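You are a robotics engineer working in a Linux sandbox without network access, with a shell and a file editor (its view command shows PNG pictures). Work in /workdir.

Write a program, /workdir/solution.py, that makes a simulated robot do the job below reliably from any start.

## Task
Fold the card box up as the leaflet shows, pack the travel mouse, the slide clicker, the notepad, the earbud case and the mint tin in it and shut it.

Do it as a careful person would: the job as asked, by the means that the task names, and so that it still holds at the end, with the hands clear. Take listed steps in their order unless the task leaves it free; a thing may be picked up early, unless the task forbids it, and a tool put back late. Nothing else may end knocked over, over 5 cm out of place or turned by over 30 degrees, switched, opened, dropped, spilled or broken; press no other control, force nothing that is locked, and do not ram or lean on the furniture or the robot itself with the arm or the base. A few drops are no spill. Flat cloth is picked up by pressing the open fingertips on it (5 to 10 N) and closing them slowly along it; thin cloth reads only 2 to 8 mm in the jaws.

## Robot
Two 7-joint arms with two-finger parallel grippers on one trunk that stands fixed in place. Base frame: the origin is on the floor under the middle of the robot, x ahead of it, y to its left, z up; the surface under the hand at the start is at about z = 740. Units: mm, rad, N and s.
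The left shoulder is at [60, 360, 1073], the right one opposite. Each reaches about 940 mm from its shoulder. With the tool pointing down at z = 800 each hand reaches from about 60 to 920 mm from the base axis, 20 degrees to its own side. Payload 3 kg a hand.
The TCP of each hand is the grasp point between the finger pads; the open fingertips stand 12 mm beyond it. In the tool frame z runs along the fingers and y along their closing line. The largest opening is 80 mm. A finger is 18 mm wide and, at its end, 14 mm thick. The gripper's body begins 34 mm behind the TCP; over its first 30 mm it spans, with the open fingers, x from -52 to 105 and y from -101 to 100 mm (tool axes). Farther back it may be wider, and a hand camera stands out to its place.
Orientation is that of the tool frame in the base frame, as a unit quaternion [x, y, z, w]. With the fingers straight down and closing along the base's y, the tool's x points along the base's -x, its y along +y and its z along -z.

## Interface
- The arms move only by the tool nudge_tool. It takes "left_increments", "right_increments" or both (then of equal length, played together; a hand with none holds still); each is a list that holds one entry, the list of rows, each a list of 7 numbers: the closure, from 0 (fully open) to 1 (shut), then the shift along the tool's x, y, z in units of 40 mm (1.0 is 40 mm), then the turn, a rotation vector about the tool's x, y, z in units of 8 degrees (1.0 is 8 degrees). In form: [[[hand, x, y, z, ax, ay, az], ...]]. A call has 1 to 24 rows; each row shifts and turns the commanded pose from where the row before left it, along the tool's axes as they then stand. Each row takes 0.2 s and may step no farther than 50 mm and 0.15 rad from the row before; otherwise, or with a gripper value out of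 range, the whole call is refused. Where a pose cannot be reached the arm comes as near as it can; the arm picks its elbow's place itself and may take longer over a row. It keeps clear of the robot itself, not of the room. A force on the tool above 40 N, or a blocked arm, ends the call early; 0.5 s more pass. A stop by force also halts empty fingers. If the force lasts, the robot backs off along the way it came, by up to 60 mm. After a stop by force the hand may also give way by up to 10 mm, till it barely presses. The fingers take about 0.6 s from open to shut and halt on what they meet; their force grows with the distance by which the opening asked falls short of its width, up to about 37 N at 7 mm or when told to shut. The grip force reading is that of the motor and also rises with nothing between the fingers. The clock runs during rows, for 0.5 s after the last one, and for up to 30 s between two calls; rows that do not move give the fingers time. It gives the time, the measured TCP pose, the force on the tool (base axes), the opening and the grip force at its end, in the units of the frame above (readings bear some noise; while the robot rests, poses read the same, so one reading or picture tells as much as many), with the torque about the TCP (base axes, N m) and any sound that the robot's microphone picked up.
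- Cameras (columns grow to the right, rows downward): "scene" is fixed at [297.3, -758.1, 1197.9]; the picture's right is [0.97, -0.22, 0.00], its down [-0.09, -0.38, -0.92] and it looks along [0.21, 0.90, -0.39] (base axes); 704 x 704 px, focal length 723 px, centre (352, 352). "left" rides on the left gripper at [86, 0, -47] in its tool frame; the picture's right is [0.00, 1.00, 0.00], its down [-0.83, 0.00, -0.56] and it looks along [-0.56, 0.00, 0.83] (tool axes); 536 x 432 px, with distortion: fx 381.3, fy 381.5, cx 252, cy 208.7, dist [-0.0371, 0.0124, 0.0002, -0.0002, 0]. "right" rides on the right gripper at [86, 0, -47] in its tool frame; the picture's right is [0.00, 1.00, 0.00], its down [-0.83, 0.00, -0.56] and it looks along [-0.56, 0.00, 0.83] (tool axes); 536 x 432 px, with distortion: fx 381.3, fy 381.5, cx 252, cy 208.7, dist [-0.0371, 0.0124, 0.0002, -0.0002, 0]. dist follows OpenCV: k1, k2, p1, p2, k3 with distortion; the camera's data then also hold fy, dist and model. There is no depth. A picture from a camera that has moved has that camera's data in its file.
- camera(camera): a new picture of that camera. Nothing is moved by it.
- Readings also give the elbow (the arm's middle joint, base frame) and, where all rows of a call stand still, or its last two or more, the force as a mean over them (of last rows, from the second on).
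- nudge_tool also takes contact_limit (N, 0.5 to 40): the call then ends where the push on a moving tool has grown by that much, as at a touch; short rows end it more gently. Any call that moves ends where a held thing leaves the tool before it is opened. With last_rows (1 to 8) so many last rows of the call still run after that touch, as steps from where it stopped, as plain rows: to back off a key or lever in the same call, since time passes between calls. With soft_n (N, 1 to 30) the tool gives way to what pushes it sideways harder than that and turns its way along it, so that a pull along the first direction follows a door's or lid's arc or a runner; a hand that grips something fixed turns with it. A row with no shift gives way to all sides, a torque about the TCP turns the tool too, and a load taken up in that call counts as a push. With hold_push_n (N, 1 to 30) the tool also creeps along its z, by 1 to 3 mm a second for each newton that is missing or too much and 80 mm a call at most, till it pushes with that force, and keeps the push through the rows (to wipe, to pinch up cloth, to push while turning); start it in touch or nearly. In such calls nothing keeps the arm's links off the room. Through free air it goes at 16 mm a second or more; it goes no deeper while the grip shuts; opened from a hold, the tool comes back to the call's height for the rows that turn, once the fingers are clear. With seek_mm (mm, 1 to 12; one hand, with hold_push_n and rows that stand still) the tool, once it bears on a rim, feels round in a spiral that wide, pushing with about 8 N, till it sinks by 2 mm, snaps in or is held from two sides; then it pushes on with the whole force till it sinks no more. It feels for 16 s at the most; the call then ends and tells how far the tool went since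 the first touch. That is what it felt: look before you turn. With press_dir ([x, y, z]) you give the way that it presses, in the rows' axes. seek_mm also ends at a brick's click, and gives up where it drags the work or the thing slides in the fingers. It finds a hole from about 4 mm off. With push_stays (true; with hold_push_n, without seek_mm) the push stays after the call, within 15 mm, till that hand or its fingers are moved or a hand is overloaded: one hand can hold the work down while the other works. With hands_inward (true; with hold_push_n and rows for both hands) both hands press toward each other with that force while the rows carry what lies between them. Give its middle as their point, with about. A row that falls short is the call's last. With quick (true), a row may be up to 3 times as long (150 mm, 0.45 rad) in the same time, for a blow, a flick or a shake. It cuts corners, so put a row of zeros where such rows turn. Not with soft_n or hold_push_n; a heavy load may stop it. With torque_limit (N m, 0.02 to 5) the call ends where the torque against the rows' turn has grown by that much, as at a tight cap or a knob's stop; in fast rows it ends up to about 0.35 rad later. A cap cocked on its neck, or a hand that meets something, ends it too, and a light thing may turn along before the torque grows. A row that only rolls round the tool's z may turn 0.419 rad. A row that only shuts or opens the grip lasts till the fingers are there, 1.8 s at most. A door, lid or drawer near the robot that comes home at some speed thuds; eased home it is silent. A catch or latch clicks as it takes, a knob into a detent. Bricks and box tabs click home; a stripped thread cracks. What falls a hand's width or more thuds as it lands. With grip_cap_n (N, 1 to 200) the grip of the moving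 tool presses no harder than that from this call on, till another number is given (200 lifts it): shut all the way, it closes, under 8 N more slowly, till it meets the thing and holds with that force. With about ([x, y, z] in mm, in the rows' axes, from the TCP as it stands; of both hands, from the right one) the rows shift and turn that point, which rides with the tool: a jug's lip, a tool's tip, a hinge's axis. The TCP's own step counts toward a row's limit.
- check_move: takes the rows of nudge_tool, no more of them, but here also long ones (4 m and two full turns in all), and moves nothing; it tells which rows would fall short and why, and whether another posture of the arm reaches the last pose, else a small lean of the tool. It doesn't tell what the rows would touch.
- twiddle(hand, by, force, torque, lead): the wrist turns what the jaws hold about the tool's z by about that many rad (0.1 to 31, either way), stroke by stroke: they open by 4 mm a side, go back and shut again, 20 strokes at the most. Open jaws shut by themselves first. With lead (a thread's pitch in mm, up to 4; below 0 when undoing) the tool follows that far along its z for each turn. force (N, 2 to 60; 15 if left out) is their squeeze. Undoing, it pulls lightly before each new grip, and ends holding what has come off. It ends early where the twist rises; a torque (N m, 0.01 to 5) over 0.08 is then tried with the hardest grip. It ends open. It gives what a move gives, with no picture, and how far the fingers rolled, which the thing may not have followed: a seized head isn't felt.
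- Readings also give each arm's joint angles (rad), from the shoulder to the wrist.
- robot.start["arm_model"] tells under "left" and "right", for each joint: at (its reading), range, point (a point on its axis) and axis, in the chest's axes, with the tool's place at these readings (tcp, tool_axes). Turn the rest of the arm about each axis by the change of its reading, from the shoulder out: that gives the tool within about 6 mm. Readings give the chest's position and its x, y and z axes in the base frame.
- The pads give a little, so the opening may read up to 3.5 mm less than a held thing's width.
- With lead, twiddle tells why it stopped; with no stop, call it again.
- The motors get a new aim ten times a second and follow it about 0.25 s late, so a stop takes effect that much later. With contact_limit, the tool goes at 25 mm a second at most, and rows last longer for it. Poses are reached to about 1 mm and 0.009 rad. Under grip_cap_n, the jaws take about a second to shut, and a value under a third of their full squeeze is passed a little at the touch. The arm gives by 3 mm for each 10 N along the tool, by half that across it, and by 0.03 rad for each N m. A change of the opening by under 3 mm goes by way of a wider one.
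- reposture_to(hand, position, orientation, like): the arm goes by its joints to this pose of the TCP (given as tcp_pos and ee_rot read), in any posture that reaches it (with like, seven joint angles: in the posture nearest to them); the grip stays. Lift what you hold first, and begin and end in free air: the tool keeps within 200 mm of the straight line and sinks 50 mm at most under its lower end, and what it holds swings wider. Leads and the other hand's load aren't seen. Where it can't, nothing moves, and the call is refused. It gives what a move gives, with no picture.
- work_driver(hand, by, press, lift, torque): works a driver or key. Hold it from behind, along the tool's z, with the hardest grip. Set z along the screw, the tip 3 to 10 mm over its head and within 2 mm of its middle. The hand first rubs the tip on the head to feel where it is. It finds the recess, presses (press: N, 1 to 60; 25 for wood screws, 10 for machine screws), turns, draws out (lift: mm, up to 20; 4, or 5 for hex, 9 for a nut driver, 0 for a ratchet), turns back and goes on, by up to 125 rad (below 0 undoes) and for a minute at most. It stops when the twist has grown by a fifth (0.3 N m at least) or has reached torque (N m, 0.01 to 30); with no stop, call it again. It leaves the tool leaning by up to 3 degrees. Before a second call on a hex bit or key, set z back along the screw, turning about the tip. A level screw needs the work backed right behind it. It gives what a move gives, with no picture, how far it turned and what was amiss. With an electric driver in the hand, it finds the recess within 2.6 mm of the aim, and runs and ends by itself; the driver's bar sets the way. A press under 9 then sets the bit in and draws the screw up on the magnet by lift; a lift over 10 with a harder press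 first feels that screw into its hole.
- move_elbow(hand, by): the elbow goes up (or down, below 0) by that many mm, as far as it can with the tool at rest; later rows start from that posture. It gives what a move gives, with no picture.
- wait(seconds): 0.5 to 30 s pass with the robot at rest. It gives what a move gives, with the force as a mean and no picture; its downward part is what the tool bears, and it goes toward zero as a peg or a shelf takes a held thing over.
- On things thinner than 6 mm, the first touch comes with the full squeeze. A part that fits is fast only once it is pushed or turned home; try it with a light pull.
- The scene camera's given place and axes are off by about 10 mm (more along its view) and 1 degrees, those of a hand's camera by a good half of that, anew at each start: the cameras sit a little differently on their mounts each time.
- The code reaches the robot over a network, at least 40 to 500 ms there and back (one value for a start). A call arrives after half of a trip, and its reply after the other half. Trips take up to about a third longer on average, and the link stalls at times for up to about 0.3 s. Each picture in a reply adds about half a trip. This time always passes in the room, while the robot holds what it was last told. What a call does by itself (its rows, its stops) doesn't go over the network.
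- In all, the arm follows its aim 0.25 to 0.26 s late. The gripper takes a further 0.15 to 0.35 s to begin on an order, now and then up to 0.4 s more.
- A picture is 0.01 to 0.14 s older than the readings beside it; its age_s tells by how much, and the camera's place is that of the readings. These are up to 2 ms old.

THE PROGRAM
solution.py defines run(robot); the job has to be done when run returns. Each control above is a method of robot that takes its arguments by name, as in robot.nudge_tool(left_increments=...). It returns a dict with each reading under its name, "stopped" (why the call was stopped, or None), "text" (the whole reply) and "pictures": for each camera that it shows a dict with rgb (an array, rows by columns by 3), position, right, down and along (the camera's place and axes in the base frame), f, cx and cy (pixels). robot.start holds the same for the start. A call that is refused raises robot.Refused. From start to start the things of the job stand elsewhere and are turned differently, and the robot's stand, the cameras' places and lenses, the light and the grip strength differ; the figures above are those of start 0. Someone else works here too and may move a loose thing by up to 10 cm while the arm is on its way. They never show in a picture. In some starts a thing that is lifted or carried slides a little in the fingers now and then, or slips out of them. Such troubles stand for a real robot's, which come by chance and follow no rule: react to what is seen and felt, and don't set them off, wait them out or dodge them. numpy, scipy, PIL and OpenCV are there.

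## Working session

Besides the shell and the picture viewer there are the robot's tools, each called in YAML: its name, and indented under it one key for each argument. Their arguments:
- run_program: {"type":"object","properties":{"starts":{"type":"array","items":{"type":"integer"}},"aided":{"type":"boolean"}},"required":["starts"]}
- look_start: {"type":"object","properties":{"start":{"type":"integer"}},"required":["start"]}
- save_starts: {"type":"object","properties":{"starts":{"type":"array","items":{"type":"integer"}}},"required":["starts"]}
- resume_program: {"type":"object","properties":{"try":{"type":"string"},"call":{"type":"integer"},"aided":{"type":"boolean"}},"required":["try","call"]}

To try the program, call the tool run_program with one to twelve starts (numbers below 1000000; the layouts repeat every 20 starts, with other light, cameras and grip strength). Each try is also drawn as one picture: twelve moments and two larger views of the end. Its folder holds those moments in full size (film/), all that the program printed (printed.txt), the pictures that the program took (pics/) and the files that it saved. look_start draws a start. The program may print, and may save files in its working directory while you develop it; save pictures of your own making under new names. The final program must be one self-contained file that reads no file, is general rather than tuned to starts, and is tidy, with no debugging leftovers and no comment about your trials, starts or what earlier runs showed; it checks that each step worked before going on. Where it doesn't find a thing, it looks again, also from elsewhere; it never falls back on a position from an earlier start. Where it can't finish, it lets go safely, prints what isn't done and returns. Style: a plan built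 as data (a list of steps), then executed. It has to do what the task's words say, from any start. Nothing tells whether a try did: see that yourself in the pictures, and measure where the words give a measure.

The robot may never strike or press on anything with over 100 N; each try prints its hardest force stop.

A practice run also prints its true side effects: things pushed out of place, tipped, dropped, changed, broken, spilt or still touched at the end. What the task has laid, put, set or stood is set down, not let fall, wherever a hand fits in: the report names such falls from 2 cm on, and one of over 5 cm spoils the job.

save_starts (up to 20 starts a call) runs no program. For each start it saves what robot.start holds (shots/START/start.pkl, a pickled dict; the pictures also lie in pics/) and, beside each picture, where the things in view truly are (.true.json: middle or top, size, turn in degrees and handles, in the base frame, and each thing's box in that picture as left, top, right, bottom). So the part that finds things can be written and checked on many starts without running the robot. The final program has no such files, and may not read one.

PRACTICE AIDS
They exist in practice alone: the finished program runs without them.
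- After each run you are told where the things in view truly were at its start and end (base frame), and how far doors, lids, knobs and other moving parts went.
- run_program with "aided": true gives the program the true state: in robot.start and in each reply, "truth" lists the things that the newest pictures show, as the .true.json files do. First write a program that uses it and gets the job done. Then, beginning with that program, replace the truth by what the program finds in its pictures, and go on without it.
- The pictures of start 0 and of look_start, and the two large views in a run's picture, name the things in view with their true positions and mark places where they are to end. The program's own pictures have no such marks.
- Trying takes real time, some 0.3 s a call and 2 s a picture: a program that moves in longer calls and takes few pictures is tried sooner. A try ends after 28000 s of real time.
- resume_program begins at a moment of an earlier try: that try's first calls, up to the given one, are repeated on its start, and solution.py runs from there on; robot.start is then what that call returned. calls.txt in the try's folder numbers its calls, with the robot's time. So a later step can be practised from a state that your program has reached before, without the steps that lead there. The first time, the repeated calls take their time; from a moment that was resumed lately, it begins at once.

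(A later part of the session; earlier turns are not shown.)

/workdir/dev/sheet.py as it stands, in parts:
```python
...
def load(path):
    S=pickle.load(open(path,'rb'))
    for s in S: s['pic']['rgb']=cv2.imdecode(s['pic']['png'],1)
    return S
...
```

View /workdir/pics/leaf.png

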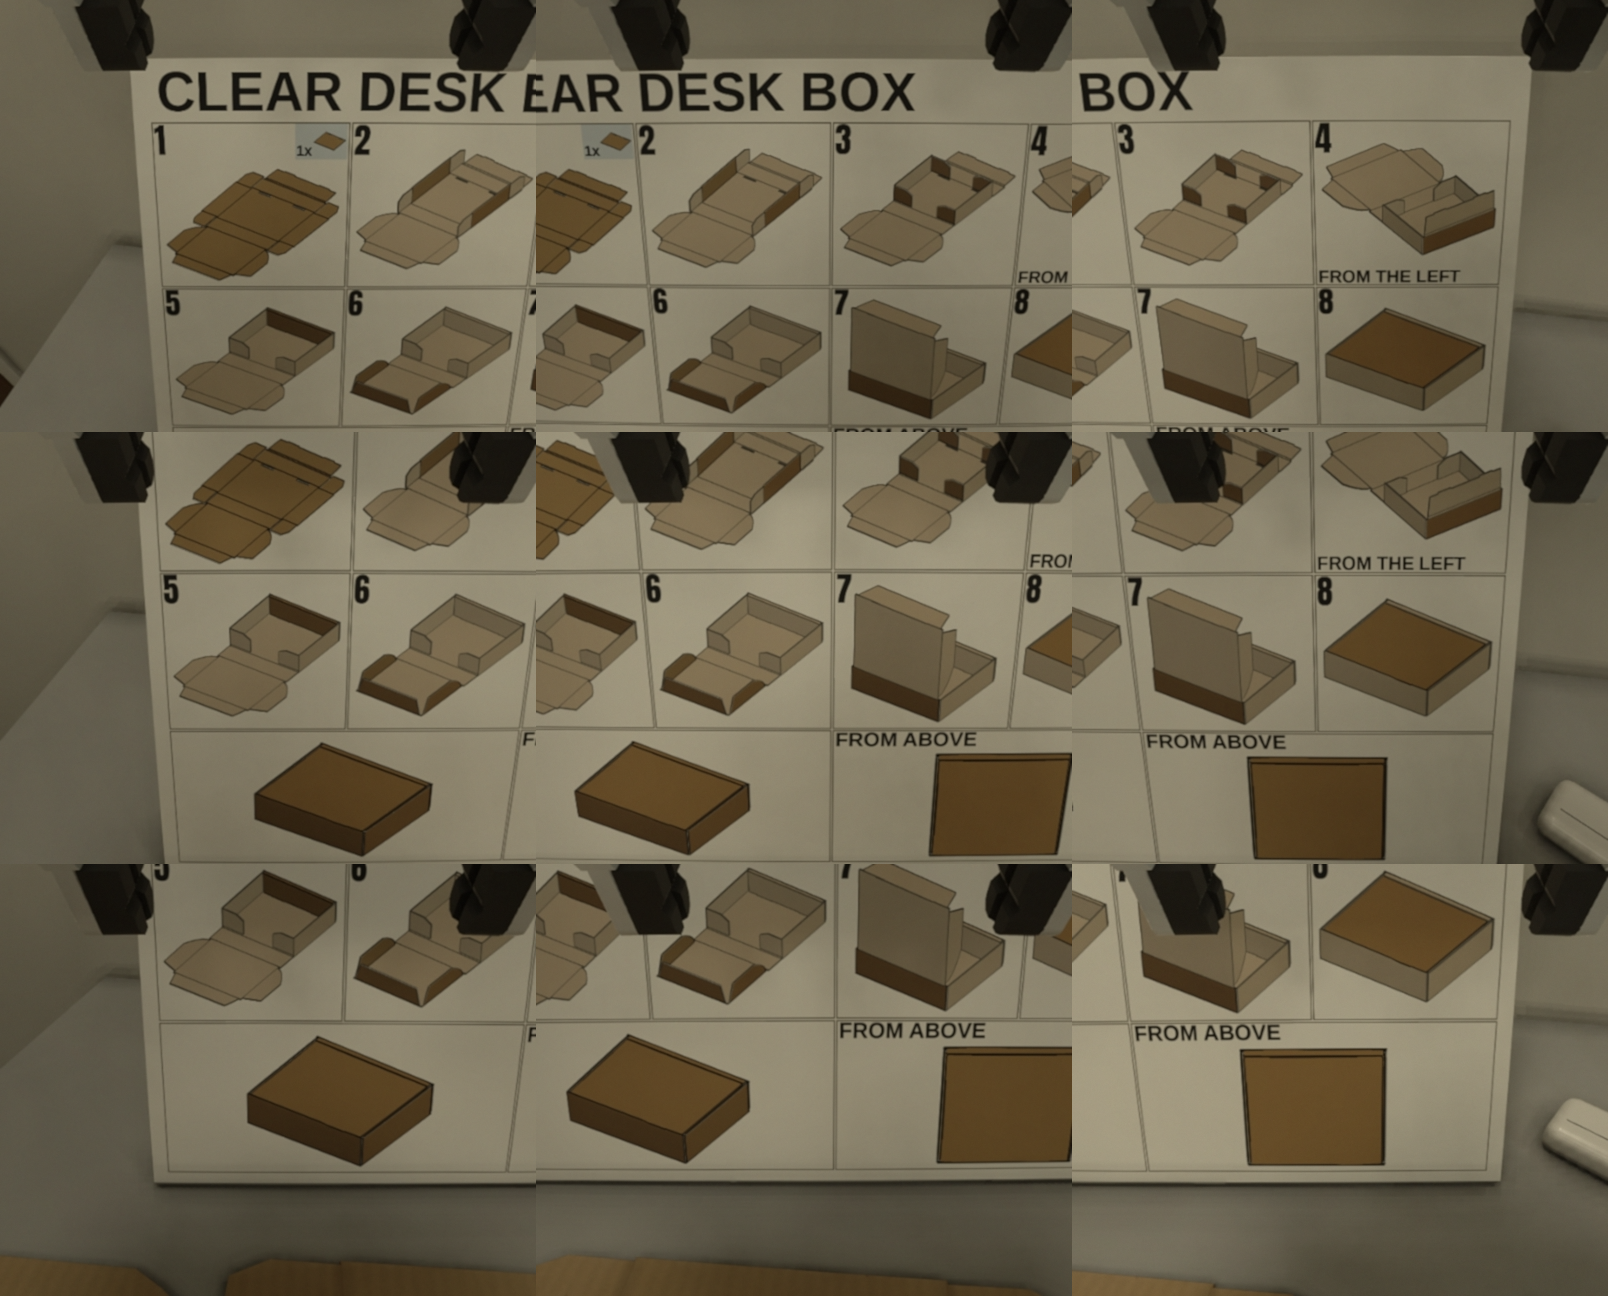

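View /workdir/pics/plan.png

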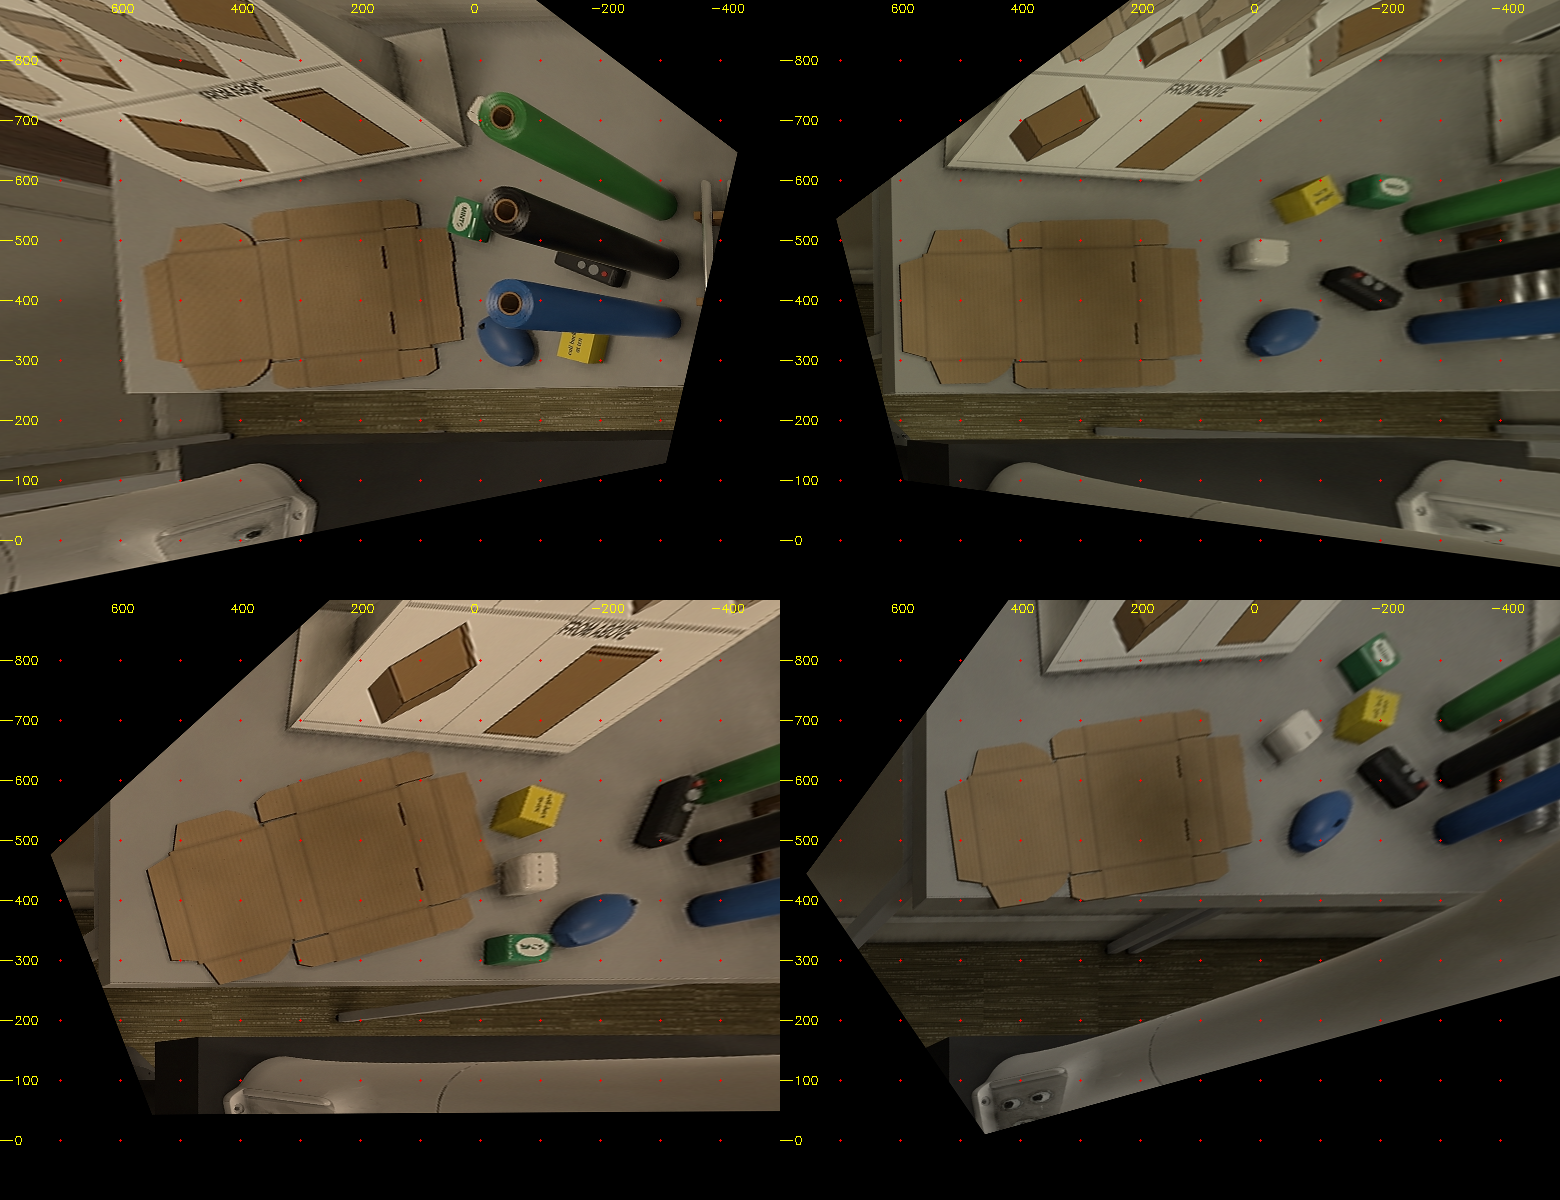

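```bash
cd /workdir; for n in 028 029 030 031 032 033 034; do d=$(ls -d runs/${n}_* | head -1); echo "== $d"; cut -c1-200 $d/printed.txt; done
```

```text
== runs/028_start10
   BOX held t=59 [513.0, 178.0, 741.0] 8.0 0 {'left side': 89.8, 'left front ear': -11.7, 'left back ear': -11.5}
   BOX carried t=61 [462.0, 170.0, 742.0] 0.0 0 {'left side': 89.6, 'left front ear': -11.7, 'left back ear': -11.5}
   BOX propped t=62 [461.0, 169.0, 754.0] 0.0 12 {'left side': 90.5, 'left front ear': -11.7, 'left back ear': -11.5}
[0.  0.9 1.4]
  right side beside phi 1.0 gap 60.0 grip 0 F 0.7 0.8 M 0.01 tau -16.8 tcp 31.5 29.7 otip 56.7 9.34 piv -0.5 25
   BOX  t=68 [461.0, 169.0, 751.0] 0.0 9 {'left side': 87.3, 'left front ear': -11.7, 'left back ear': -11.5}
  right side hooked phi 1.0 gap 60.0 grip 0 F 0.1 0.0 M 0.00 tau -16.8 tcp 8.0 40.1 otip 33.2 19.77 piv -2.5 33
   BOX  t=70 [461.0, 169.0, 754.0] 0.0 11 {'left side': 89.9, 'left front ear': -11.7, 'left back ear': -11.5}
   BOX released t=72 [461.0, 169.0, 753.0] 0.0 10 {'left side': 85.9, 'left front ear': -11.7, 'left back ear': -11.5}
  right side clasp  phi 66.3 gap 2.5 grip 35 F -0.5 0.3 M -0.15 tau -17.1 tcp 8.0 40.1 otip 5.6 28.07 piv 1.5 18
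   BOX  t=74 [463.0, 168.0, 748.0] 0.0 6 {'left side': 85.4, 'left front ear': -11.7, 'left back ear': -11.5, 'right side': 66.3}
  right side hooked phi 66.3 gap 2.6 grip 35 F 0.1 0.5 M -0.16 tau -17.1 tcp 7.9 40.1 otip 5.6 28.06 piv 0.5 18
  ! left stopped in row 5 (left hand): the force on the tool changed by as much  err [ 0.1 -1.  28.2]
  right side seat   phi 71.8 gap 2.8 grip 35 F -0.8 1.7 M -0.12 tau -17.6 tcp 8.0 23.3 otip 5.7 11.25 piv 0.5 2
  right side raised phi 105.9 gap 2.7 grip 35 F 0.1 10.5 M -0.03 tau 16.2 tcp -3.5 23.5 otip 1.2 12.16 piv 3.2 1
  right side open   phi 53.0 gap 23.6 grip 0 F -0.1 0.7 M 0.03 tau -23.3 tcp 10.4 21.8 otip 16.4 5.93 piv 1.2 1
  right side shut   phi 65.1 gap 2.4 grip 34 F -0.6 -0.1 M -0.07 tau -23.4 tcp 21.1 46.5 otip 17.3 34.83 piv 1.2 2
  right side over   phi 128.2 gap 1.8 grip 36 F -6.1 18.9 M 0.26 tau 36.7 tcp -27.8 40.5 otip -19.8 31.26 piv 2.2 1
  right side top    phi 143.6 gap 6.9 grip 13 F 0.6 25.8 M 0.34 tau 29.0 tcp -34.7 32.7 otip -25.8 23.70 piv 3.2 1
  right side back   phi 87.9 gap 12.8 grip 0 F -0.3 0.5 M 0.01 tau 2.8 tcp -1.5 50.6 otip 5.4 38.72 piv -6.8 2
  right side SET    phi 87.9 gap 30.1 grip 0 F -0.2 0.1 M -0.01 tau 2.8 tcp -1.4 50.6 otip 14.2 39.14 piv -6.8 2
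   BOX  t=111 [456.0, 168.0, 742.0] 0.0 0 {'left side': 85.1, 'left front ear': -11.7, 'left back ear': -11.5, 'right side': 87.9, 'right front ear': -10.8, 'right back ear': -11.0}
   BOX carried t=119 [525.0, 169.0, 741.0] 0.0 0 {'left side': 85.0, 'left front ear': -11.7, 'left back ear': -11.5, 'right side': 87.9, 'right front ear': -10.8, 'right back ear': -11.0}
  pin [-8.7 -2.  30.3]
   left front ear held -5.9 side 85.0 F [ 1.8  0.4 -0.1] Mz -0.18 gap 2.5 box [0. 0. 2.] 0.0 q7 -0.58
   left front ear 120 118.6 side 88.8 F [ 5.7 10.  -0.1] Mz -0.31 gap 2.5 box [-1.  0.  2.] 0.0 q7 -2.41
   left front ear top 146.5 side 88.5 F [ 4.6  9.2 -0.3] Mz -0.83 gap 2.8 box [-1.  0.  2.] 0.0 q7 -2.84
   left front ear back 88.9 side 88.8 F [2.5 6.7 1.1] Mz -0.35 gap 2.4 box [-1.  0.  2.] 0.0 q7 -1.99
   left front ear open 82.9 side 86.3 F [-0.2  0.6 -0.1] Mz 0.04 gap 29.3 box [-1.  0.  2.] 0.0 q7 -1.98
   left front ear SET 82.9 side 86.3 F [ 0.3  0.4 -0.9] Mz -0.02 gap 29.3 box [-1.  0.  2.] 0.0 q7 -2.02
   right front ear held -4.9 side 87.8 F [-1.1  0.2  0.4] Mz 0.11 gap 2.8 box [0. 0. 2.] 0.0 q7 -0.93
   right front ear 120 120.2 side 90.3 F [-3.4  5.2  0.4] Mz 0.12 gap 2.8 box [2. 0. 2.] 0.0 q7 1.10
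   right front ear top 146.4 side 88.6 F [-4.7  1.7 -0.3] Mz 0.98 gap 3.2 box [2. 0. 1.] 0.0 q7 1.56
   right front ear back 90.0 side 89.5 F [-2.3  4.3 -0.2] Mz 0.15 gap 2.6 box [2. 0. 2.] 0.0 q7 0.61
   right front ear open 82.9 side 88.1 F [ 0.3  0.4 -0.3] Mz -0.02 gap 29.8 box [2. 0. 2.] 0.0 q7 0.61
   right front ear SET 82.9 side 88.1 F [0.2 0.  0.4] Mz -0.02 gap 29.8 box [2. 0. 2.] 0.0 q7 0.61
   BOX  t=167 [527.0, 169.0, 742.0] 0.0 0 {'left side': 86.3, 'left front ear': 82.9, 'left back ear': -11.5, 'back wall': -1.1, 'right side': 88.1, 'right front ear': 82.9, 'right back ear': -11.0}
== runs/029_start10
  pin [-4.1 -6.3 19.2]
   right back ear held -5.2 side 89.7 F [-0.9  0.2 -0. ] Mz -0.11 gap 2.7 box [1. 1. 2.] 0.0 q7 -1.55
   right back ear 120 120.4 side 90.1 F [-5.1 -2.3  3.1] Mz 0.0 gap 2.7 box [3. 2. 2.] 0.0 q7 0.41
   right back ear top 147.5 side 89.2 F [-5.9  1.4  4.8] Mz -0.81 gap 2.8 box [3. 3. 1.] 0.0 q7 0.87
   right back ear back 90.6 side 90.1 F [-2.7 -0.1  2.3] Mz 0.01 gap 2.5 box [3. 3. 2.] 0.0 q7 -0.08
   right back ear open 83.5 side 88.4 F [ 0.3 -0.1  0. ] Mz 0.03 gap 29.6 box [3. 3. 2.] 0.0 q7 -0.08
   right back ear SET 83.5 side 88.4 F [-0.1  0.2 -0.7] Mz 0.01 gap 29.6 box [3. 3. 2.] 0.0 q7 -0.04
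   left back ear held -4.7 side 89.5 F [ 1.3 -0.7  0.2] Mz 0.09 gap 2.7 box [0. 4. 2.] 1.0 q7 1.35
   left back ear 120 120.8 side 89.9 F [ 1.1 -2.2  0.4] Mz 0.07 gap 2.7 box [0. 4. 2.] 1.0 q7 -0.24
   left back ear top 147.5 side 88.6 F [ 4.   2.  -0.5] Mz 0.79 gap 2.8 box [0. 4. 2.] 1.0 q7 -0.58
   left back ear back 90.9 side 89.6 F [0.4 0.5 3.3] Mz -0.01 gap 2.5 box [0. 4. 1.] 1.0 q7 0.13
   left back ear open 83.5 side 86.6 F [0.3 0.3 0.8] Mz -0.02 gap 29.5 box [0. 4. 2.] 1.0 q7 0.13
   left back ear SET 83.5 side 86.6 F [ 0.8  0.4 -0.2] Mz -0.02 gap 29.5 box [0. 4. 2.] 1.0 q7 0.18
   BOX  t=217 [526.0, 172.0, 742.0] 1.0 0 {'right front ear': 82.7, 'right side': 88.3, 'left front ear': 82.8, 'right back ear': 83.5, 'left back ear': 83.5, 'left side': 86.6}
   BOX carried t=227 [524.0, 269.0, 741.0] 1.0 0 {'right front ear': 82.7, 'right side': 89.7, 'left front ear': 82.8, 'right back ear': 83.5, 'left back ear': 83.5, 'left side': 86.5}
   BOX propped t=229 [518.0, 269.0, 775.0] 0.0 16 {'right front ear': 82.7, 'right side': 91.6, 'left front ear': 82.8, 'right back ear': 83.5, 'left back ear': 83.5, 'left side': 86.3}
inner wall [  -6. -162.   35.] [  -6. -138.   35.]
front wall [  -7. -107.   35.] [ -7. -83.  35.]
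wall top [  -6. -135.   35.] [  -6. -132.   35.]
   front beside [0.0, -0.3, 0.3] ears 82.8 82.7 sides 86.3 91.7 back 0.6 F [ 0.2  0.  -0.5] gap 79.8 tcp [  51.8 -160.3   47.7] box [-7. -1. 34.] 0.0 16 
   front hooked [1.9, 0.3, 0.3] ears 82.8 86.8 sides 86.3 91.7 back 0.6 F [-0.6  0.8 -0.4] gap 79.8 tcp [  45.7 -137.4   63.9] box [-7. -1. 34.] 0.0 16 
== runs/030_start10
   BOX propped t=229 [518.0, 270.0, 776.0] 0.0 17 {'right side': 89.6, 'right front ear': 82.7, 'left back ear': 83.5, 'left side': 86.5, 'left front ear': 82.8, 'right back ear': 83.3}
inner wall [  -5. -161.   35.] [  -5. -137.   36.]
front wall [  -5. -106.   36.] [ -6. -81.  36.]
wall top [  -5. -134.   36.] [  -5. -130.   36.]
   front beside [0.0, -0.3, 0.3] ears 82.8 82.7 sides 86.5 89.8 back -0.1 F [-0.5  0.2  0.8] gap 74.0 tcp [   6.7 -161.7   41.8] box [-6.  1. 36.] 0.0 17 
   front hooked [4.4, 1.5, 1.1] ears 82.8 82.7 sides 86.5 90.0 back -0.5 F [ 1.   0.2 -0.1] gap 74.1 tcp [   3.7 -139.7   56.6] box [-6.  0. 37.] 0.0 17 
   front freed [2.5, 1.7, 1.2] ears 82.8 82.7 sides 86.5 88.4 back 3.0 F [ 0.1  0.2 -0.2] gap 74.0 tcp [   3.8 -139.3   57.6] box [-7. -1. 22.] 0.0 8 
   front clasped [13.7, 23.2, 25.4] ears 82.3 82.3 sides 85.9 88.1 back 2.5 F [-0.1 -0.2 -0.1] gap 2.8 tcp [   3.9 -139.3   57.8] box [-25.   3.  10.] 6.0 4 
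   front level [1.0, 27.2, 61.5] ears 82.3 82.3 sides 85.9 88.1 back 1.7 F [-2.1  0.3  4.5] gap 2.5 tcp [  15.  -135.7   51.7] box [-8.  1. 28.] 1.0 15 
  ! right stopped in row 6 (right hand): the force on the tool changed by as muc  err [-0.9  2.2 20.5]
   front seat [0.1, 22.0, 67.3] ears 82.3 82.3 sides 85.9 88.1 back 1.7 F [-1.  -0.2  2.9] gap 2.5 tcp [  14.1 -135.2   30.5] box [-1.  2.  2.] 0.0 0 
25.0
  pin [-8.2 -1.7 25.1]
   front pinned [0.8, 22.1, 65.9] ears 82.3 82.3 sides 85.9 88.1 back -0.1 F [0.8 1.2 2. ] gap 2.5 tcp [  15.  -137.6   31.2] box [0. 0. 1.] 0.0 0 
   front th30 [14.9, 22.0, 56.0] ears 82.3 82.3 sides 85.9 88.1 back 3.0 F [  0.2 -10.    0.7] gap 2.4 tcp [  15.7 -130.    56.1] box [0. 0. 6.] 0.0 3 
   front th60 [53.8, 15.8, 38.6] ears 83.7 84.5 sides 85.9 88.1 back 0.2 F [ 1.2 -2.6 -0.6] gap 2.7 tcp [  16.2 -103.4   73.2] box [1. 1. 2.] 0.0 0 
   front th80 [71.2, 13.2, 32.2] ears 86.4 86.9 sides 85.9 88.1 back -0.0 F [ 0.7 -1.8  1.6] gap 2.7 tcp [ 16.  -85.1  78. ] box [1. 1. 1.] 0.0 0 
  ! right  right hand out of reach, approached as far as the arm can: row 1 (row 1: the arm is stretched; short by 7.0 mm and 0.052 rad) err [  1.  -18.3  -0.5]
   BOX STOP t=258 [524.0, 271.0, 741.0] 0.0 0 {'right side': 88.1, 'right front ear': 86.9, 'inner wall': 32.2, 'wall top': 13.2, 'front wall': 71.2, 'left back ear': 82.9, 'right lid wing': 1.4, 'lef
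== runs/031_start10
26.100000000000023
   front drawn [1.2, 22.0, 66.0] ears 82.3 82.3 sides 85.9 88.1 back None F [-0.7 -0.1  1.2] gap 2.6 tcp [  14.7 -137.3   32.4] box [0. 0. 3.] 0.0 1 
  pin [-5.2  0.1 24.7]
   front pinned [1.9, 22.0, 65.3] ears 82.3 82.3 sides 85.9 88.1 back -0.1 F [1.8 0.7 1.2] gap 2.6 tcp [  15.  -137.1   32. ] box [0. 0. 1.] 0.0 0 
   front th30 [13.8, 22.0, 56.6] ears 82.3 82.3 sides 85.9 88.1 back 3.3 F [ 2.1 -7.3  1.1] gap 2.3 tcp [  15.  -130.5   56. ] box [0. 0. 6.] 0.0 3 
   front th60 [53.5, 16.4, 40.2] ears 83.7 84.5 sides 85.9 88.1 back 0.5 F [ 2.  -3.3  0.8] gap 2.3 tcp [  15.3 -103.4   73.8] box [1. 0. 2.] 0.0 1 
   front th80 [76.3, 12.9, 31.4] ears 87.3 87.7 sides 85.9 88.1 back -0.1 F [ 2.  -2.3  4.1] gap 2.3 tcp [ 15.3 -79.6  78.8] box [0. 0. 1.] 0.0 0 
   front th96 [90.8, 12.5, 26.3] ears 93.4 94.4 sides 85.9 88.1 back -0.1 F [-3.  -6.3  7.1] gap 2.3 tcp [ 15.5 -61.9  77.8] box [0. 0. 1.] 0.0 0 
   front back [51.3, 11.5, 33.4] ears 82.9 83.2 sides 85.9 88.1 back -0.1 F [ 3.3 -2.4  2. ] gap 2.3 tcp [  15.  -112.1   72.7] box [1. 0. 1.] 0.0 0 
   front open [50.0, 11.4, 33.3] ears 82.9 82.9 sides 85.9 88.1 back -0.1 F [ 0.5 -0.1  0.1] gap 29.7 tcp [  15.1 -112.    72.7] box [0. 0. 2.] 0.0 0 
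   front free [50.0, 11.4, 33.3] ears 82.9 82.9 sides 85.9 88.1 back -0.1 F [ 0.7 -1.4 -0.8] gap 29.7 tcp [  17.  -107.7  113.3] box [0. 0. 2.] 0.0 0 
== runs/032_start10
   front before [50.0, 11.4, 33.3] ears 82.9 82.9 sides None None back -0.1 F [-0.1 -1.1 -0.1] gap 61.8 tcp [  -1.9 -173.4   85.7] box [0. 0. 2.] 0.0 0 
   front 135 [79.4, 13.6, 39.9] ears 87.6 87.8 sides None None back 0.9 F [1.4 0.2 0. ] gap 61.5 tcp [  -1.1 -110.5   83.6] box [0. 0. 3.] 0.0 1 
   front 168 [90.6, 21.2, 54.2] ears 91.9 91.6 sides 82.6 None back -0.1 F [ 1.3 -0.6  1.9] gap 61.5 tcp [ -1.4 -83.8  62.9] box [0. 0. 1.] 0.0 0 
   front 180 [90.7, 24.4, 64.9] ears 92.4 92.5 sides 82.5 None back -0.1 F [-0.7 -1.5  3.2] gap 42.8 tcp [ -0.9 -68.8  59.9] box [0. 0. 1.] 0.0 0 
   front 200 [90.7, 26.6, 79.6] ears 92.7 92.8 sides 82.5 None back -0.1 F [ 0.5 -1.2  4.7] gap 40.5 tcp [ -0.8 -68.3  51.3] box [0. 0. 1.] 0.0 0 
  ! right stopped in row 4 (right hand): the held thing left the tool; the comma  err [-1.6  0.6  3.9]
   front 220 [88.9, 23.9, 106.1] ears 89.4 89.5 sides 83.3 83.7 back -0.0 F [-0.6  1.4  4.5] gap 35.1 tcp [  0.6 -70.2  41.9] box [1. 0. 1.] 0.0 0 
   front 238 [89.4, 28.3, 114.3] ears 89.5 89.5 sides 83.3 85.0 back -0.0 F [-0.8  2.2  8.6] gap 27.3 tcp [  1.3 -71.5  38.9] box [1. 0. 2.] 0.0 0 
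   front 254 [89.9, 38.6, 119.4] ears 89.6 89.6 sides 83.3 86.6 back -0.0 F [-0.3  0.6  9.5] gap 19.7 tcp [  1.2 -73.9  36.8] box [1. 0. 1.] 0.0 0 
   front 270 [90.6, 56.0, 122.8] ears 90.0 90.0 sides 87.5 87.5 back -1.0 F [1.5 2.9 7.5] gap 8.5 tcp [  1.  -78.1  33.2] box [1. 0. 2.] 0.0 0 
   front open [88.7, 43.4, 111.6] ears 89.5 89.5 sides 87.7 87.7 back -0.9 F [-0.1  1.2  1.5] gap 35.9 tcp [  1.  -77.6  34. ] box [0. 0. 2.] 0.0 0 
   front free [52.0, 26.8, 70.6] ears 84.6 85.6 sides 86.6 87.7 back -0.1 F [ 0.6 -0.4 -0.4] gap 35.7 tcp [  0.6 -79.4  91.4] box [ 0. -4.  2.] 0.0 0 
== runs/033_start10
   front start [90.6, 57.1, 122.0] ears 90.0 90.0 sides 87.6 87.6 back -1.1 F [1.5 2.6 7.3] gap 8.6 tcp [  0.2 -77.9  33.4] box [0. 0. 2.] 0.0 0 
   front soft [90.5, 58.3, 120.7] ears 90.0 90.0 sides 87.7 87.7 back -0.5 F [1.3 0.5 6. ] gap 9.0 tcp [  0.2 -77.9  33.2] box [0. 0. 2.] 0.0 0 
   front down0 [90.5, 59.4, 119.9] ears 90.0 90.0 sides 87.8 87.8 back -0.5 F [-1.1 -2.7 12.8] gap 9.0 tcp [  0.2 -77.9  33. ] box [0. 0. 2.] 0.0 0 
   front down1 [90.5, 60.0, 119.4] ears 90.0 90.0 sides 87.9 87.9 back -0.4 F [-2.3 -4.2 17.6] gap 9.0 tcp [  0.4 -77.9  30.1] box [0. 0. 2.] 0.0 0 
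   front down2 [90.5, 60.3, 119.2] ears 90.0 90.0 sides 87.9 87.9 back -0.3 F [-1.6 -2.7 18.2] gap 9.1 tcp [  0.9 -77.7  26.6] box [0. 0. 2.] 0.0 0 
   front down3 [90.5, 60.4, 119.1] ears 90.0 90.0 sides 87.9 87.9 back -0.5 F [-0.8 -2.7 17.4] gap 9.0 tcp [  1.2 -77.8  24.6] box [0. 1. 2.] 0.0 0 
   front down4 [90.5, 60.6, 118.9] ears 90.0 90.0 sides 88.0 88.0 back -0.6 F [-1.1 -2.1 16.6] gap 9.1 tcp [  1.5 -77.9  20.8] box [0. 1. 2.] 0.0 0 
   front down5 [90.5, 61.0, 118.6] ears 90.0 90.0 sides 88.0 88.0 back -0.6 F [-1.6 -2.2 21.7] gap 9.1 tcp [  1.5 -77.9  20.6] box [0. 1. 2.] 0.0 0 
   front down6 [90.4, 62.3, 117.3] ears 90.0 89.9 sides 88.0 88.0 back -0.6 F [-2.8 -3.6 26.4] gap 9.1 tcp [  1.6 -77.9  20.5] box [0. 1. 2.] 0.0 0 
   front down7 [90.2, 65.8, 114.1] ears 90.0 89.8 sides 88.2 88.2 back -0.6 F [-3.7 -6.3 31. ] gap 9.4 tcp [  1.7 -77.7  20.1] box [0. 1. 2.] 0.0 0 
   front down8 [89.7, 77.4, 102.9] ears 90.0 89.6 sides 88.7 88.7 back -1.0 F [-5.2 -8.2 35.8] gap 9.6 tcp [  1.9 -77.8  19. ] box [0. 1. 2.] 0.0 0 
   front hard [89.7, 79.1, 101.3] ears 90.0 89.6 sides 88.7 88.7 back -1.0 F [-4.8 -7.9 35.3] gap 9.3 tcp [  2.  -77.8  18.8] box [0. 1. 2.] 0.0 0 
   front open [89.6, 76.4, 102.5] ears 90.0 89.6 sides 88.7 88.7 back -0.2 F [0.2 0.1 1.5] gap 36.1 tcp [  2.2 -77.7  19.4] box [0. 1. 2.] 0.0 0 
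   front free [89.7, 74.5, 104.4] ears 90.0 89.6 sides 88.7 88.7 back -0.2 F [ 0.   0.  -1.2] gap 36.1 tcp [ -0.9 -79.   72. ] box [0. 1. 2.] 0.0 0 
== runs/034_start10
   front start [89.6, 76.1, 102.8] ears None None sides 88.7 88.7 back -0.2 F [0.1 0.1 1.4] gap 36.0 tcp [  2.2 -78.6  19.4] box [0. 0. 2.] 0.0 0 
['stopped', 'text', 't', 'left_tcp_pos', 'left_ee_rot', 'left_ft_force', 'left_mean force', 'left_wrist_torque', 'left_finger_gap', 'left_grip_force', 'left_joint angles', 'left_elbow', 'right_tcp_pos
  ! right  heard: click, click err [0.  1.8 0.7]
   front down0 [90.6, 87.9, 92.6] ears None None sides 89.1 89.1 back -0.0 F [-5.2 -3.4 34.7] gap 36.0 tcp [  2.2 -76.8  17.6] box [0. 0. 1.] 0.0 0 heard: click, click
t: 317.1
left_tcp_pos: [513.9, 329.8, 755.3]
left_ee_rot: [0.708, 0.706, 0.0, 0.0]
left_ft_force: [0.4, 0.0, 2.3]
left_mean force: [0.31, 0.17, 1.89]
left_wrist_torque: [0.0, 0.07, 0.02]
left_finger_gap: 80.1
left_grip_force: 0.0
left_joint angles: [0.019, 0.449, 0.033, 2.496, -0.068, 0.199, -1.459]
left_elbow: [273.2, 351.7, 1321.4]
right_tcp_pos: [517.2, 53.2, 757.6]
right_ee_rot: [0.001, 1.0, 0.006, 0.006]
right_ft_force: [-5.6, -3.7, 35.3]
right_mean force: [-5.16, -3.4, 34.68]
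right_wrist_torque: [0.16, -0.01, 0.01]
right_finger_gap: 36.0
right_grip_force: 0.0
right_joint angles: [0.429, 0.74, 0.295, 1.916, -0.396, 0.524, 0.997]
right_elbow: [293.6, -225.4, 1251.4]
right joints allow a turn about the tool's z of: [1.92, -5.061]
chest position: [-0.7, -0.2, 1072.9]
chest axes: [[1.0, 0.0, 0.0007], [0.0, 1.0, 0.0002], [-0.0007, -0.0002, 1.0]]
heard: click, click
   front free [89.4, 87.1, 92.0] ears None None sides 89.2 89.2 back -0.3 F [0.5 0.1 0.7] gap 36.0 tcp [  1.6 -81.8  72.4] box [0. 0. 2.] 0.0 0 
```

```bash
cd /workdir; cat > dev/layouts.py <<'E'
import json,glob,numpy as np
def truth(k):
    T={}
    for f in sorted(glob.glob(f'/workdir/shots/{k}/pics/*.true.json')):
        for t in json.load(open(f))['things']: T[t['name']]=t
    return T
EDGE=dict(enumerate([255,305,405,355,405,255,255,355,355,355,405,405,255,355,405,255,305,305,405,405]))
if __name__=='__main__':
  for k in range(20):
    T=truth(k); f=lambda n:'%4d,%4d'%tuple(T[n]['centre'][:2]) if n in T else '    ?    '
    l=T.get('box leaflet')
    print('%2d e%d box %s %3d | leaf %s %s |'%(k,EDGE[k]-6,f('card box'),T['card box']['yaw'],f('box leaflet'),'%3d'%(l['yaw']+90) if l else ''),*[f(n) for n in ('travel mouse','slide clicker','notepad','earbud case','mint tin')],'| roll',f('black bag roll'))
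E
python3 dev/layouts.py; for n in 046 047 049 050; do d=$(ls -d runs/${n}_* | head -1); echo "== $d"; cut -c1-170 $d/printed.txt | sed 's/ears [^ ]* [^ ]* top [^ ]* //' ; done
```

```text
 0 e249 box  408, 200   5 | leaf  702, 209   9 |  330, -77  443,-216  320,-202  676, -76  521, -29 | roll  450,-325
 1 e299 box  503,  71  -2 | leaf  785, -15   0 |  437,-222  481,-319  589,-280  548,-168  671,-349 | roll  500,-475
 2 e399 box  589, 266 -25 | leaf     ?      |  456, -20  491,-183  629,-151  726,-125  665,  -5 | roll  600,-275
 3 e349 box  519, 117  23 | leaf     ?      |  457,-170  628,-242  514,-264  683,-330  629,-139 | roll  550,-425
 4 e399 box  561, 140  10 | leaf     ?      |  594,-280  479,-246  767,-244  742,-151  600,-126 | roll  600,-425
 5 e249 box  403, 244   1 | leaf  723, 274  -4 |  349, -58  423,-198  573,-110  481, -22  587,-233 | roll  450,-325
 6 e249 box  469, 188  -5 | leaf  714, 194  -3 |  541,-193  371,-218  664, -99  319, -42  422, -87 | roll  450,-325
 7 e349 box  496, 173 -17 | leaf     ?      |  425,-165  592,-202  673,-108  539,-107  678,-190 | roll  550,-375
 8 e349 box  492, 181 -15 | leaf     ?      |  500, -95  500,-222  641,-249  691,-174  647, -69 | roll  550,-325
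 9 e349 box  511, 232  30 | leaf     ?      |  440, -66  630, -68  509,-196  711,-244  602,-227 | roll  550,-325
10 e399 box  549, 168   8 | leaf     ?      |  509,-123  582,-250  680,-200  647, -71  770,-204 | roll  600,-375
11 e399 box  546,  91 -22 | leaf     ?      |  514,-208  704,-172  488,-303  655,-278  767,-359 | roll  600,-475
12 e249 box  441, 241  15 | leaf  719, 136  -7 |  337, -82  500,-197  504,  13  408,  13  294,  25 | roll  450,-275
13 e349 box  496, 119   9 | leaf     ?      |  451,-145  652,-142  425,-290  611,-246  754,-143 | roll  550,-375
14 e399 box  583,  60   7 | leaf     ?      |  521,-212  639,-374  619,-259  711,-278  721,-149 | roll     ?    
15 e249 box  450, 193  10 | leaf  718, 141  -2 |     ?      513, -99  592,-241  409,-185  505,-188 | roll  450,-375
16 e299 box  500,  35  14 | leaf  785,  47   0 |  384,-184  512,-279  465,-393  385,-335  651,-252 | roll  500,-475
17 e299 box  457, 159  -7 | leaf     ?      |  429, -83  423,-185  569,-290  399,-297  581, -70 | roll  500,-375
18 e399 box  594,  66  23 | leaf     ?      |  533,-205  564,-334  777,-332  697,-255  780,-240 | roll  600,-475
19 e399 box  559, 243  26 | leaf     ?      |  569, -60  474,-163  668,-252  718,-104  622,-161 | roll  600,-325
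== runs/046_start10
   BOX pitched t=478 [531.0, 96.0, 759.0] 0.0 12 {'lid flap': 50.3, 'wall top': 79.3, 'inner wall': 101.1, 'front wall': 89.6, 'lid': -1.1, 'left lid wing': 95.7, 'right 
   lid above [-2.2, -1.1, 50.3, 95.6, 82.9] F [0.  0.5 0.4] tcp [ -0.5 354.3 106.1] box [ 1. -4. 19.] 0.0 12 
   lid under [-2.2, -1.1, 50.3, 95.6, 82.9] F [-0.6 -0.3  1. ] tcp [ -0.1 274.6  39.6] box [ 1. -3. 19.] 0.0 12 
   lid lowered [-2.0, 8.4, 50.2, 95.6, 82.9] F [ 0.3 -0.4  0. ] tcp [ -0.1 275.8  54.5] box [ 2. -1.  3.] 0.0 1 
   lid up [90.5, 12.8, 50.1, 95.6, 82.9] F [-0.1  0.8 -0.4] tcp [  2.3  66.1 173.7] box [ 2. -1.  3.] 0.0 1 
   lid back [42.4, 0.0, 50.1, 95.6, 82.9] F [0.4 0.2 0.2] tcp [  0.3 309.9  93.7] box [ 2. -1.  2.] 0.0 0 
   lid press [42.4, -0.0, 50.1, 95.6, 82.9] F [-0.5 -0.5  3.8] tcp [ -0.2 -78.9  19.2] box [ 2. -1.  1.] 0.0 0 
   lid free [42.4, -0.0, 50.1, 95.6, 82.9] F [-0.5  0.1  0.2] tcp [ -3.5 -78.   86.7] box [0. 0. 1.] 0.0 0 
travel mouse gap 53.5 F [-0.   0.1 -0.2] [-0.1  0.1 -1. ]
  ! right stopped in row 3 (right hand): the force on the tool changed by as muc  err [0.4 1.6 5.5]
 set [-39.6  34.6  25. ] [-0.7  0.2 -0.3]
 -> [-41.  36.  17.] 90.0 0 [-3.  7.  1.]
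slide clicker gap 31.5 F [-0.1 -0.  -0.1] [0.1 0.4 0.3]
  ! right stopped in row 2 (right hand): the force on the tool changed by as muc  err [-0.7 -0.9  9.6]
 set [-34.7 -30.9  29.1] [ 0.  -0.1  0.7]
 -> [-36. -32.  12.] 90.0 0 [-4. -2.  1.]
notepad gap 49.6 F [-0.2 -0.  -0.1] [ 0.  -1.   0.6]
  ! right stopped in row 3 (right hand): the force on the tool changed by as muc  err [-0.1 -1.3  3. ]
 set [ 52.9 -22.3  22.5] [-0.5 -0.1 -0.3]
 -> [ 54. -23.  13.] -90.0 0 [-4. -2.  1.]
earbud case gap 43.9 F [0.  0.3 0.1] [ 0.5 -0.3  0.3]
  ! right stopped in row 3 (right hand): the force on the tool changed by as muc  err [0.6 0.  2.2]
 set [47.6 40.  21.7] [0.3 0.  0.1]
 -> [49. 41. 14.] 90.0 0 [ 5. -2.  1.]
mint tin gap 41.4 F [-0.3  0.1  0.1] [-0.1 -0.4 -0.6]
  ! right stopped in row 3 (right hand): the force on the tool changed by as muc  err [-2.   0.8  0.4]
 set [ 48.  -20.2  39.9] [-0.1 -0.5  0.1]
 -> [ 48. -20.  32.] 0.0 0 [ 5. -2.  1.]
   BOX  t=608 [537.0, 97.0, 741.0] -1.0 0 {'lid flap': 50.1, 'wall top': 77.5, 'inner wall': 101.4, 'front wall': 89.6, 'lid': -1.2, 'left lid wing': 95.6, 'right lid win
== runs/047_start10
   lid press [37.0, -1.0, 50.1, 95.6, None] F [ 0.4  0.4 -0.1] tcp [ -0.7 -78.2  19.7] box [0. 0. 1.] -1.0 0 
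   lid press [37.0, -1.0, 50.1, 95.6, None] F [0.8 0.4 3. ] tcp [ -0.7 -78.2  19.2] box [0. 0. 1.] -1.0 0 
   lid press [37.0, -1.0, 50.1, 95.6, None] F [-3.  -0.3  8.4] tcp [ -0.4 -78.   19.3] box [1. 0. 1.] -1.0 0 
   lid press [37.0, -1.0, 50.1, 95.6, None] F [-4.4 -1.4 14. ] tcp [  0.  -77.   18.8] box [1. 0. 1.] -1.0 0 
   lid press [37.0, -1.0, 50.1, 95.6, None] F [-5.6 -0.1 19.5] tcp [  0.1 -76.7  18.6] box [1. 0. 1.] -1.0 0 
   lid free [37.0, -1.0, 50.1, 95.6, None] F [ 0.3 -0.3 -0.1] tcp [  0.2 -79.9  88.1] box [0. 0. 1.] -1.0 0 
   lid stop [37.0, -1.0, 50.1, 95.6, None] F [ 0.5 -0.4 -0.7] tcp [  0.3 -97.1  42.1] box [-0.  2.  1.] -1.0 0 
[0.4 0.6 0.1 2.1 1.7 0.8 0.5]
   lid up [90.5, 8.4, 50.1, 95.6, None] F [0.1 0.6 0.6] tcp [ -0.2  83.7 148.7] box [-0.  2.  1.] -1.0 0 
   lid 20 [90.5, 19.1, 50.0, 95.6, None] F [0.8 1.5 1.6] tcp [  0.8  68.1 139.2] box [-0.  2.  1.] -1.0 0 
   lid 30 [90.5, 30.3, 49.9, 95.6, None] F [0.2 0.4 2.3] tcp [  1.2  57.  122.8] box [-0.  2.  1.] -1.0 0 
   lid 40 [90.5, 39.8, 49.8, 95.6, None] F [-0.3  0.5  2.5] tcp [  1.3  47.4 113.8] box [-1.  2.  1.] -1.0 0 
   lid 50 [90.5, 49.6, 49.8, 95.6, None] F [0.4 2.3 0.4] tcp [ -0.1  34.1 109.8] box [-1.  1.  1.] -1.0 0 
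   lid 60 [90.5, 59.4, 49.8, 95.6, None] F [0.8 2.  0.5] tcp [ -0.2  25.7 101.5] box [-1. -0.  1.] -1.0 0 
   lid 66 [90.5, 65.1, 49.8, 95.6, None] F [1.3 1.4 1.6] tcp [-0.8 22.3 95.4] box [-1.  1.  1.] -1.0 0 
   lid R off [90.5, 65.3, 49.8, 95.6, None] F [ 0.3 -0.7  1. ] tcp [-1.1 22.1 95.2] box [-1. -0.  1.] -1.0 0 
   lid tuck [90.2, 64.9, 57.7, 95.6, None] F [ 0.2 -2.2 -0.3] tcp [   0.1 -103.6   99.5] box [-1. -0.  1.] -1.0 0 
     L [-0.9  1.9  3. ]
   lid tuck [90.2, 65.1, 70.1, 95.6, None] F [ 0.2 -2.2 -0.5] tcp [ -0.1 -93.7  98.1] box [-1. -0.  1.] -1.0 0 
     L [-0.2  2.2  3.1]
   lid tuck [90.2, 65.1, 77.2, 95.6, None] F [ 0.2 -2.4 -0.2] tcp [  0.1 -87.1  98.3] box [-1. -0.  1.] -1.0 0 
     L [0.3 1.9 2.7]
   lid tuck [89.2, 65.7, 83.4, 95.6, None] F [-0.6 -5.3  0.2] tcp [  0.5 -82.9  98.8] box [-1.  1.  1.] -1.0 0 
     L [-0.4  4.6  3.6]
== runs/049_start10
   lid start [90.5, 39.7, 49.8, 95.6, None] F [-0.4  0.2  2.3] tcp [  1.3  45.4 113.7] box [0. 0. 1.] -1.0 0 
   lid rolled [90.5, 51.3, 49.8, 95.6, None] F [1.9 0.8 2.2] tcp [-0.2 62.9 82.3] box [-4.  -0.1  1. ] -1.0 0 
[ 0.6  0.4 -0.3  2.3  1.3  0.8  0. ]
   lid pressed [90.5, 67.4, 49.8, 95.6, None] F [-0.5  0.6 19.3] tcp [-0.6 56.  75.1] box [-4.  -1.1  1. ] -1.0 0 
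   lid R off [90.5, 67.5, 49.8, 95.6, None] F [-0.3  0.5 19.9] tcp [-0.6 55.9 75. ] box [-4.  -1.1  1. ] -1.0 0 
   lid (24, 60, 30) [90.5, 67.7, 61.6, 95.6, None] F [ 0.   0.4 19.2] tcp [-0.6 55.9 75. ] box [-4.  -1.1  1. ] -1.0 0 
     R [ 0.4 -0.6  0.1] [ -0.8 -97.8  97.8]
   lid (22, 80, 30) [90.0, 70.8, 74.3, 95.6, None] F [-1.5  2.2 19.6] tcp [-0.4 55.6 74.2] box [-4.  -1.1  1. ] -1.0 0 
     R [-0.6 -2.6  0.4] [ -0.6 -92.1  84. ]
   lid (21, 100, 30) [88.7, 73.6, 92.8, 95.6, None] F [-1.   4.4 20. ] tcp [-0.5 55.9 73.7] box [-4.  -1.1  1. ] -1.0 0 
     R [ 1.1 -4.5  1.2] [ -0.6 -85.4  76.7]
   lid (18, 104, 26) [88.8, 74.9, 99.6, 95.6, None] F [-1.3  5.9 19.7] tcp [-0.4 54.9 72.6] box [-4.  -1.1  1. ] -1.0 0 
     R [-0.4 -5.  -0.5] [ -0.3 -83.9  72.3]
   lid (15, 106, 20) [89.6, 75.5, 99.5, 95.6, None] F [-0.9  4.8 19.8] tcp [-0.1 53.6 71.8] box [-4.  -1.1  1. ] -1.0 0 
     R [-1.1 -5.5 -2.5] [ -0.2 -84.9  69.8]
   lid (12.5, 108, 15) [90.0, 76.9, 100.7, 95.6, None] F [-2.8  5.2 21.9] tcp [-0.1 52.5 70.9] box [-4.  -1.1  1. ] -1.0 0 
     R [-0.7 -5.3 -4. ] [  0.2 -85.2  67.4]
   lid R off [90.5, 78.2, 96.8, 95.6, None] F [ 0.8  2.1 19.9] tcp [ 0.2 51.5 70.2] box [-4.  -1.1  1. ] -1.0 0 
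   lid 8 [90.5, 83.2, 95.2, 93.0, None] F [ 1.9  1.9 19.3] tcp [ 0.  49.9 67.5] box [-4.  -1.1  1. ] -1.0 0 
[0.5 0.5 0. ]
   lid 3 [90.5, 88.2, 91.9, 88.9, None] F [ 0.6  3.3 18.6] tcp [-0.  48.5 64.7] box [-4.  -1.1  1. ] -1.0 0 
[0.5 0.5 0. ]
   lid 0 [90.5, 91.0, 89.3, 88.7, None] F [ 1.8  2.7 19.4] tcp [-0.1 47.4 63. ] box [-4.  -1.1  1. ] -1.0 0 
[0.5 0.4 0. ]
   lid -3 [90.5, 92.0, 89.3, 88.7, None] F [-0.1  4.3 21.5] tcp [-0.4 46.9 62.5] box [-4.  -1.1  1. ] -1.0 0 
[ 0.   0.1 -0. ]
   lid held [90.5, 92.0, 89.3, 88.7, None] F [ 0.2  3.9 21.8] tcp [-0.5 46.6 62.5] box [-4.  -1.1  1. ] -1.0 0 
   lid off [90.0, 92.5, 86.2, 88.7, None] F [-0.3  0.1  0.2] tcp [-1.7 46.9 67.5] box [-5.  -1.1  1. ] -1.0 0 
   lid off [90.0, 92.5, 86.2, 88.7, None] F [-0.1  0.  -0.1] tcp [-1.8 47.1 92.7] box [-5.  -1.1  1. ] -1.0 0 
   lid free [90.0, 92.5, 86.2, 88.7, None] F [ 0.  -0.1  0.3] tcp [ -0.7  47.1 193.5] box [-5.  -1.1  1. ] -1.0 0 
   lid later [90.0, 92.5, 86.2, 88.7, 87.9] F [ 0. -0. -0.] tcp [ -0.8  47.1 193.5] box [-5.  -1.1  1. ] -1.0 0 
== runs/050_start10
   lid press [89.9, 92.6, 86.1, 88.7, 87.9] F [-2.1 -1.6  5.9] tcp [  0.7 -78.   65.4] box [0. 0. 1.] -1.0 0 
101.5
   lid press [89.7, 92.7, 85.9, 88.7, 87.9] F [-3.3 -2.5 10.3] tcp [  0.8 -77.5  65.2] box [0. 0. 1.] -1.0 0 
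101.5
   lid press [89.6, 92.9, 85.7, 88.7, 87.9] F [-5.8 -4.7 17.6] tcp [  0.7 -77.5  64.9] box [0. 0. 1.] -1.0 0 
100.2
   lid press [89.5, 93.0, 85.6, 88.7, 87.9] F [-6.8 -5.5 21.5] tcp [  0.7 -77.3  64.5] box [1. 0. 1.] -1.0 0 
95.2
   lid press [89.4, 93.1, 85.4, 88.7, 87.9] F [-7.2 -4.1 25.6] tcp [  1.  -77.2  64.3] box [1. 0. 1.] -1.0 0 
94.1
   lid press [89.3, 93.2, 85.3, 88.7, 87.9] F [-7.  -5.8 27.9] tcp [  1.  -77.1  64.3] box [1. 0. 1.] -1.0 0 
93.4
   lid press [89.2, 93.3, 85.3, 88.7, 87.9] F [-8.  -6.8 32.3] tcp [  1.1 -77.   64.1] box [1. 0. 1.] -1.0 0 
92.1
   lid press [89.1, 93.3, 85.2, 88.7, 87.9] F [-9.5 -8.  37. ] tcp [  1.2 -76.9  64. ] box [1. 0. 1.] -1.0 0 
90.8
   lid free [89.0, 93.3, 85.1, 88.7, 87.8] F [-0.1  0.8  0.9] tcp [  1.5 -78.6  85.9] box [1. 0. 1.] -1.0 0 
   lid later [89.0, 93.3, 85.1, 88.7, 87.8] F [ 0.   0.  -0.1] tcp [  1.5 -78.8  86.4] box [1. 0. 1.] -1.0 0 
90.7
```

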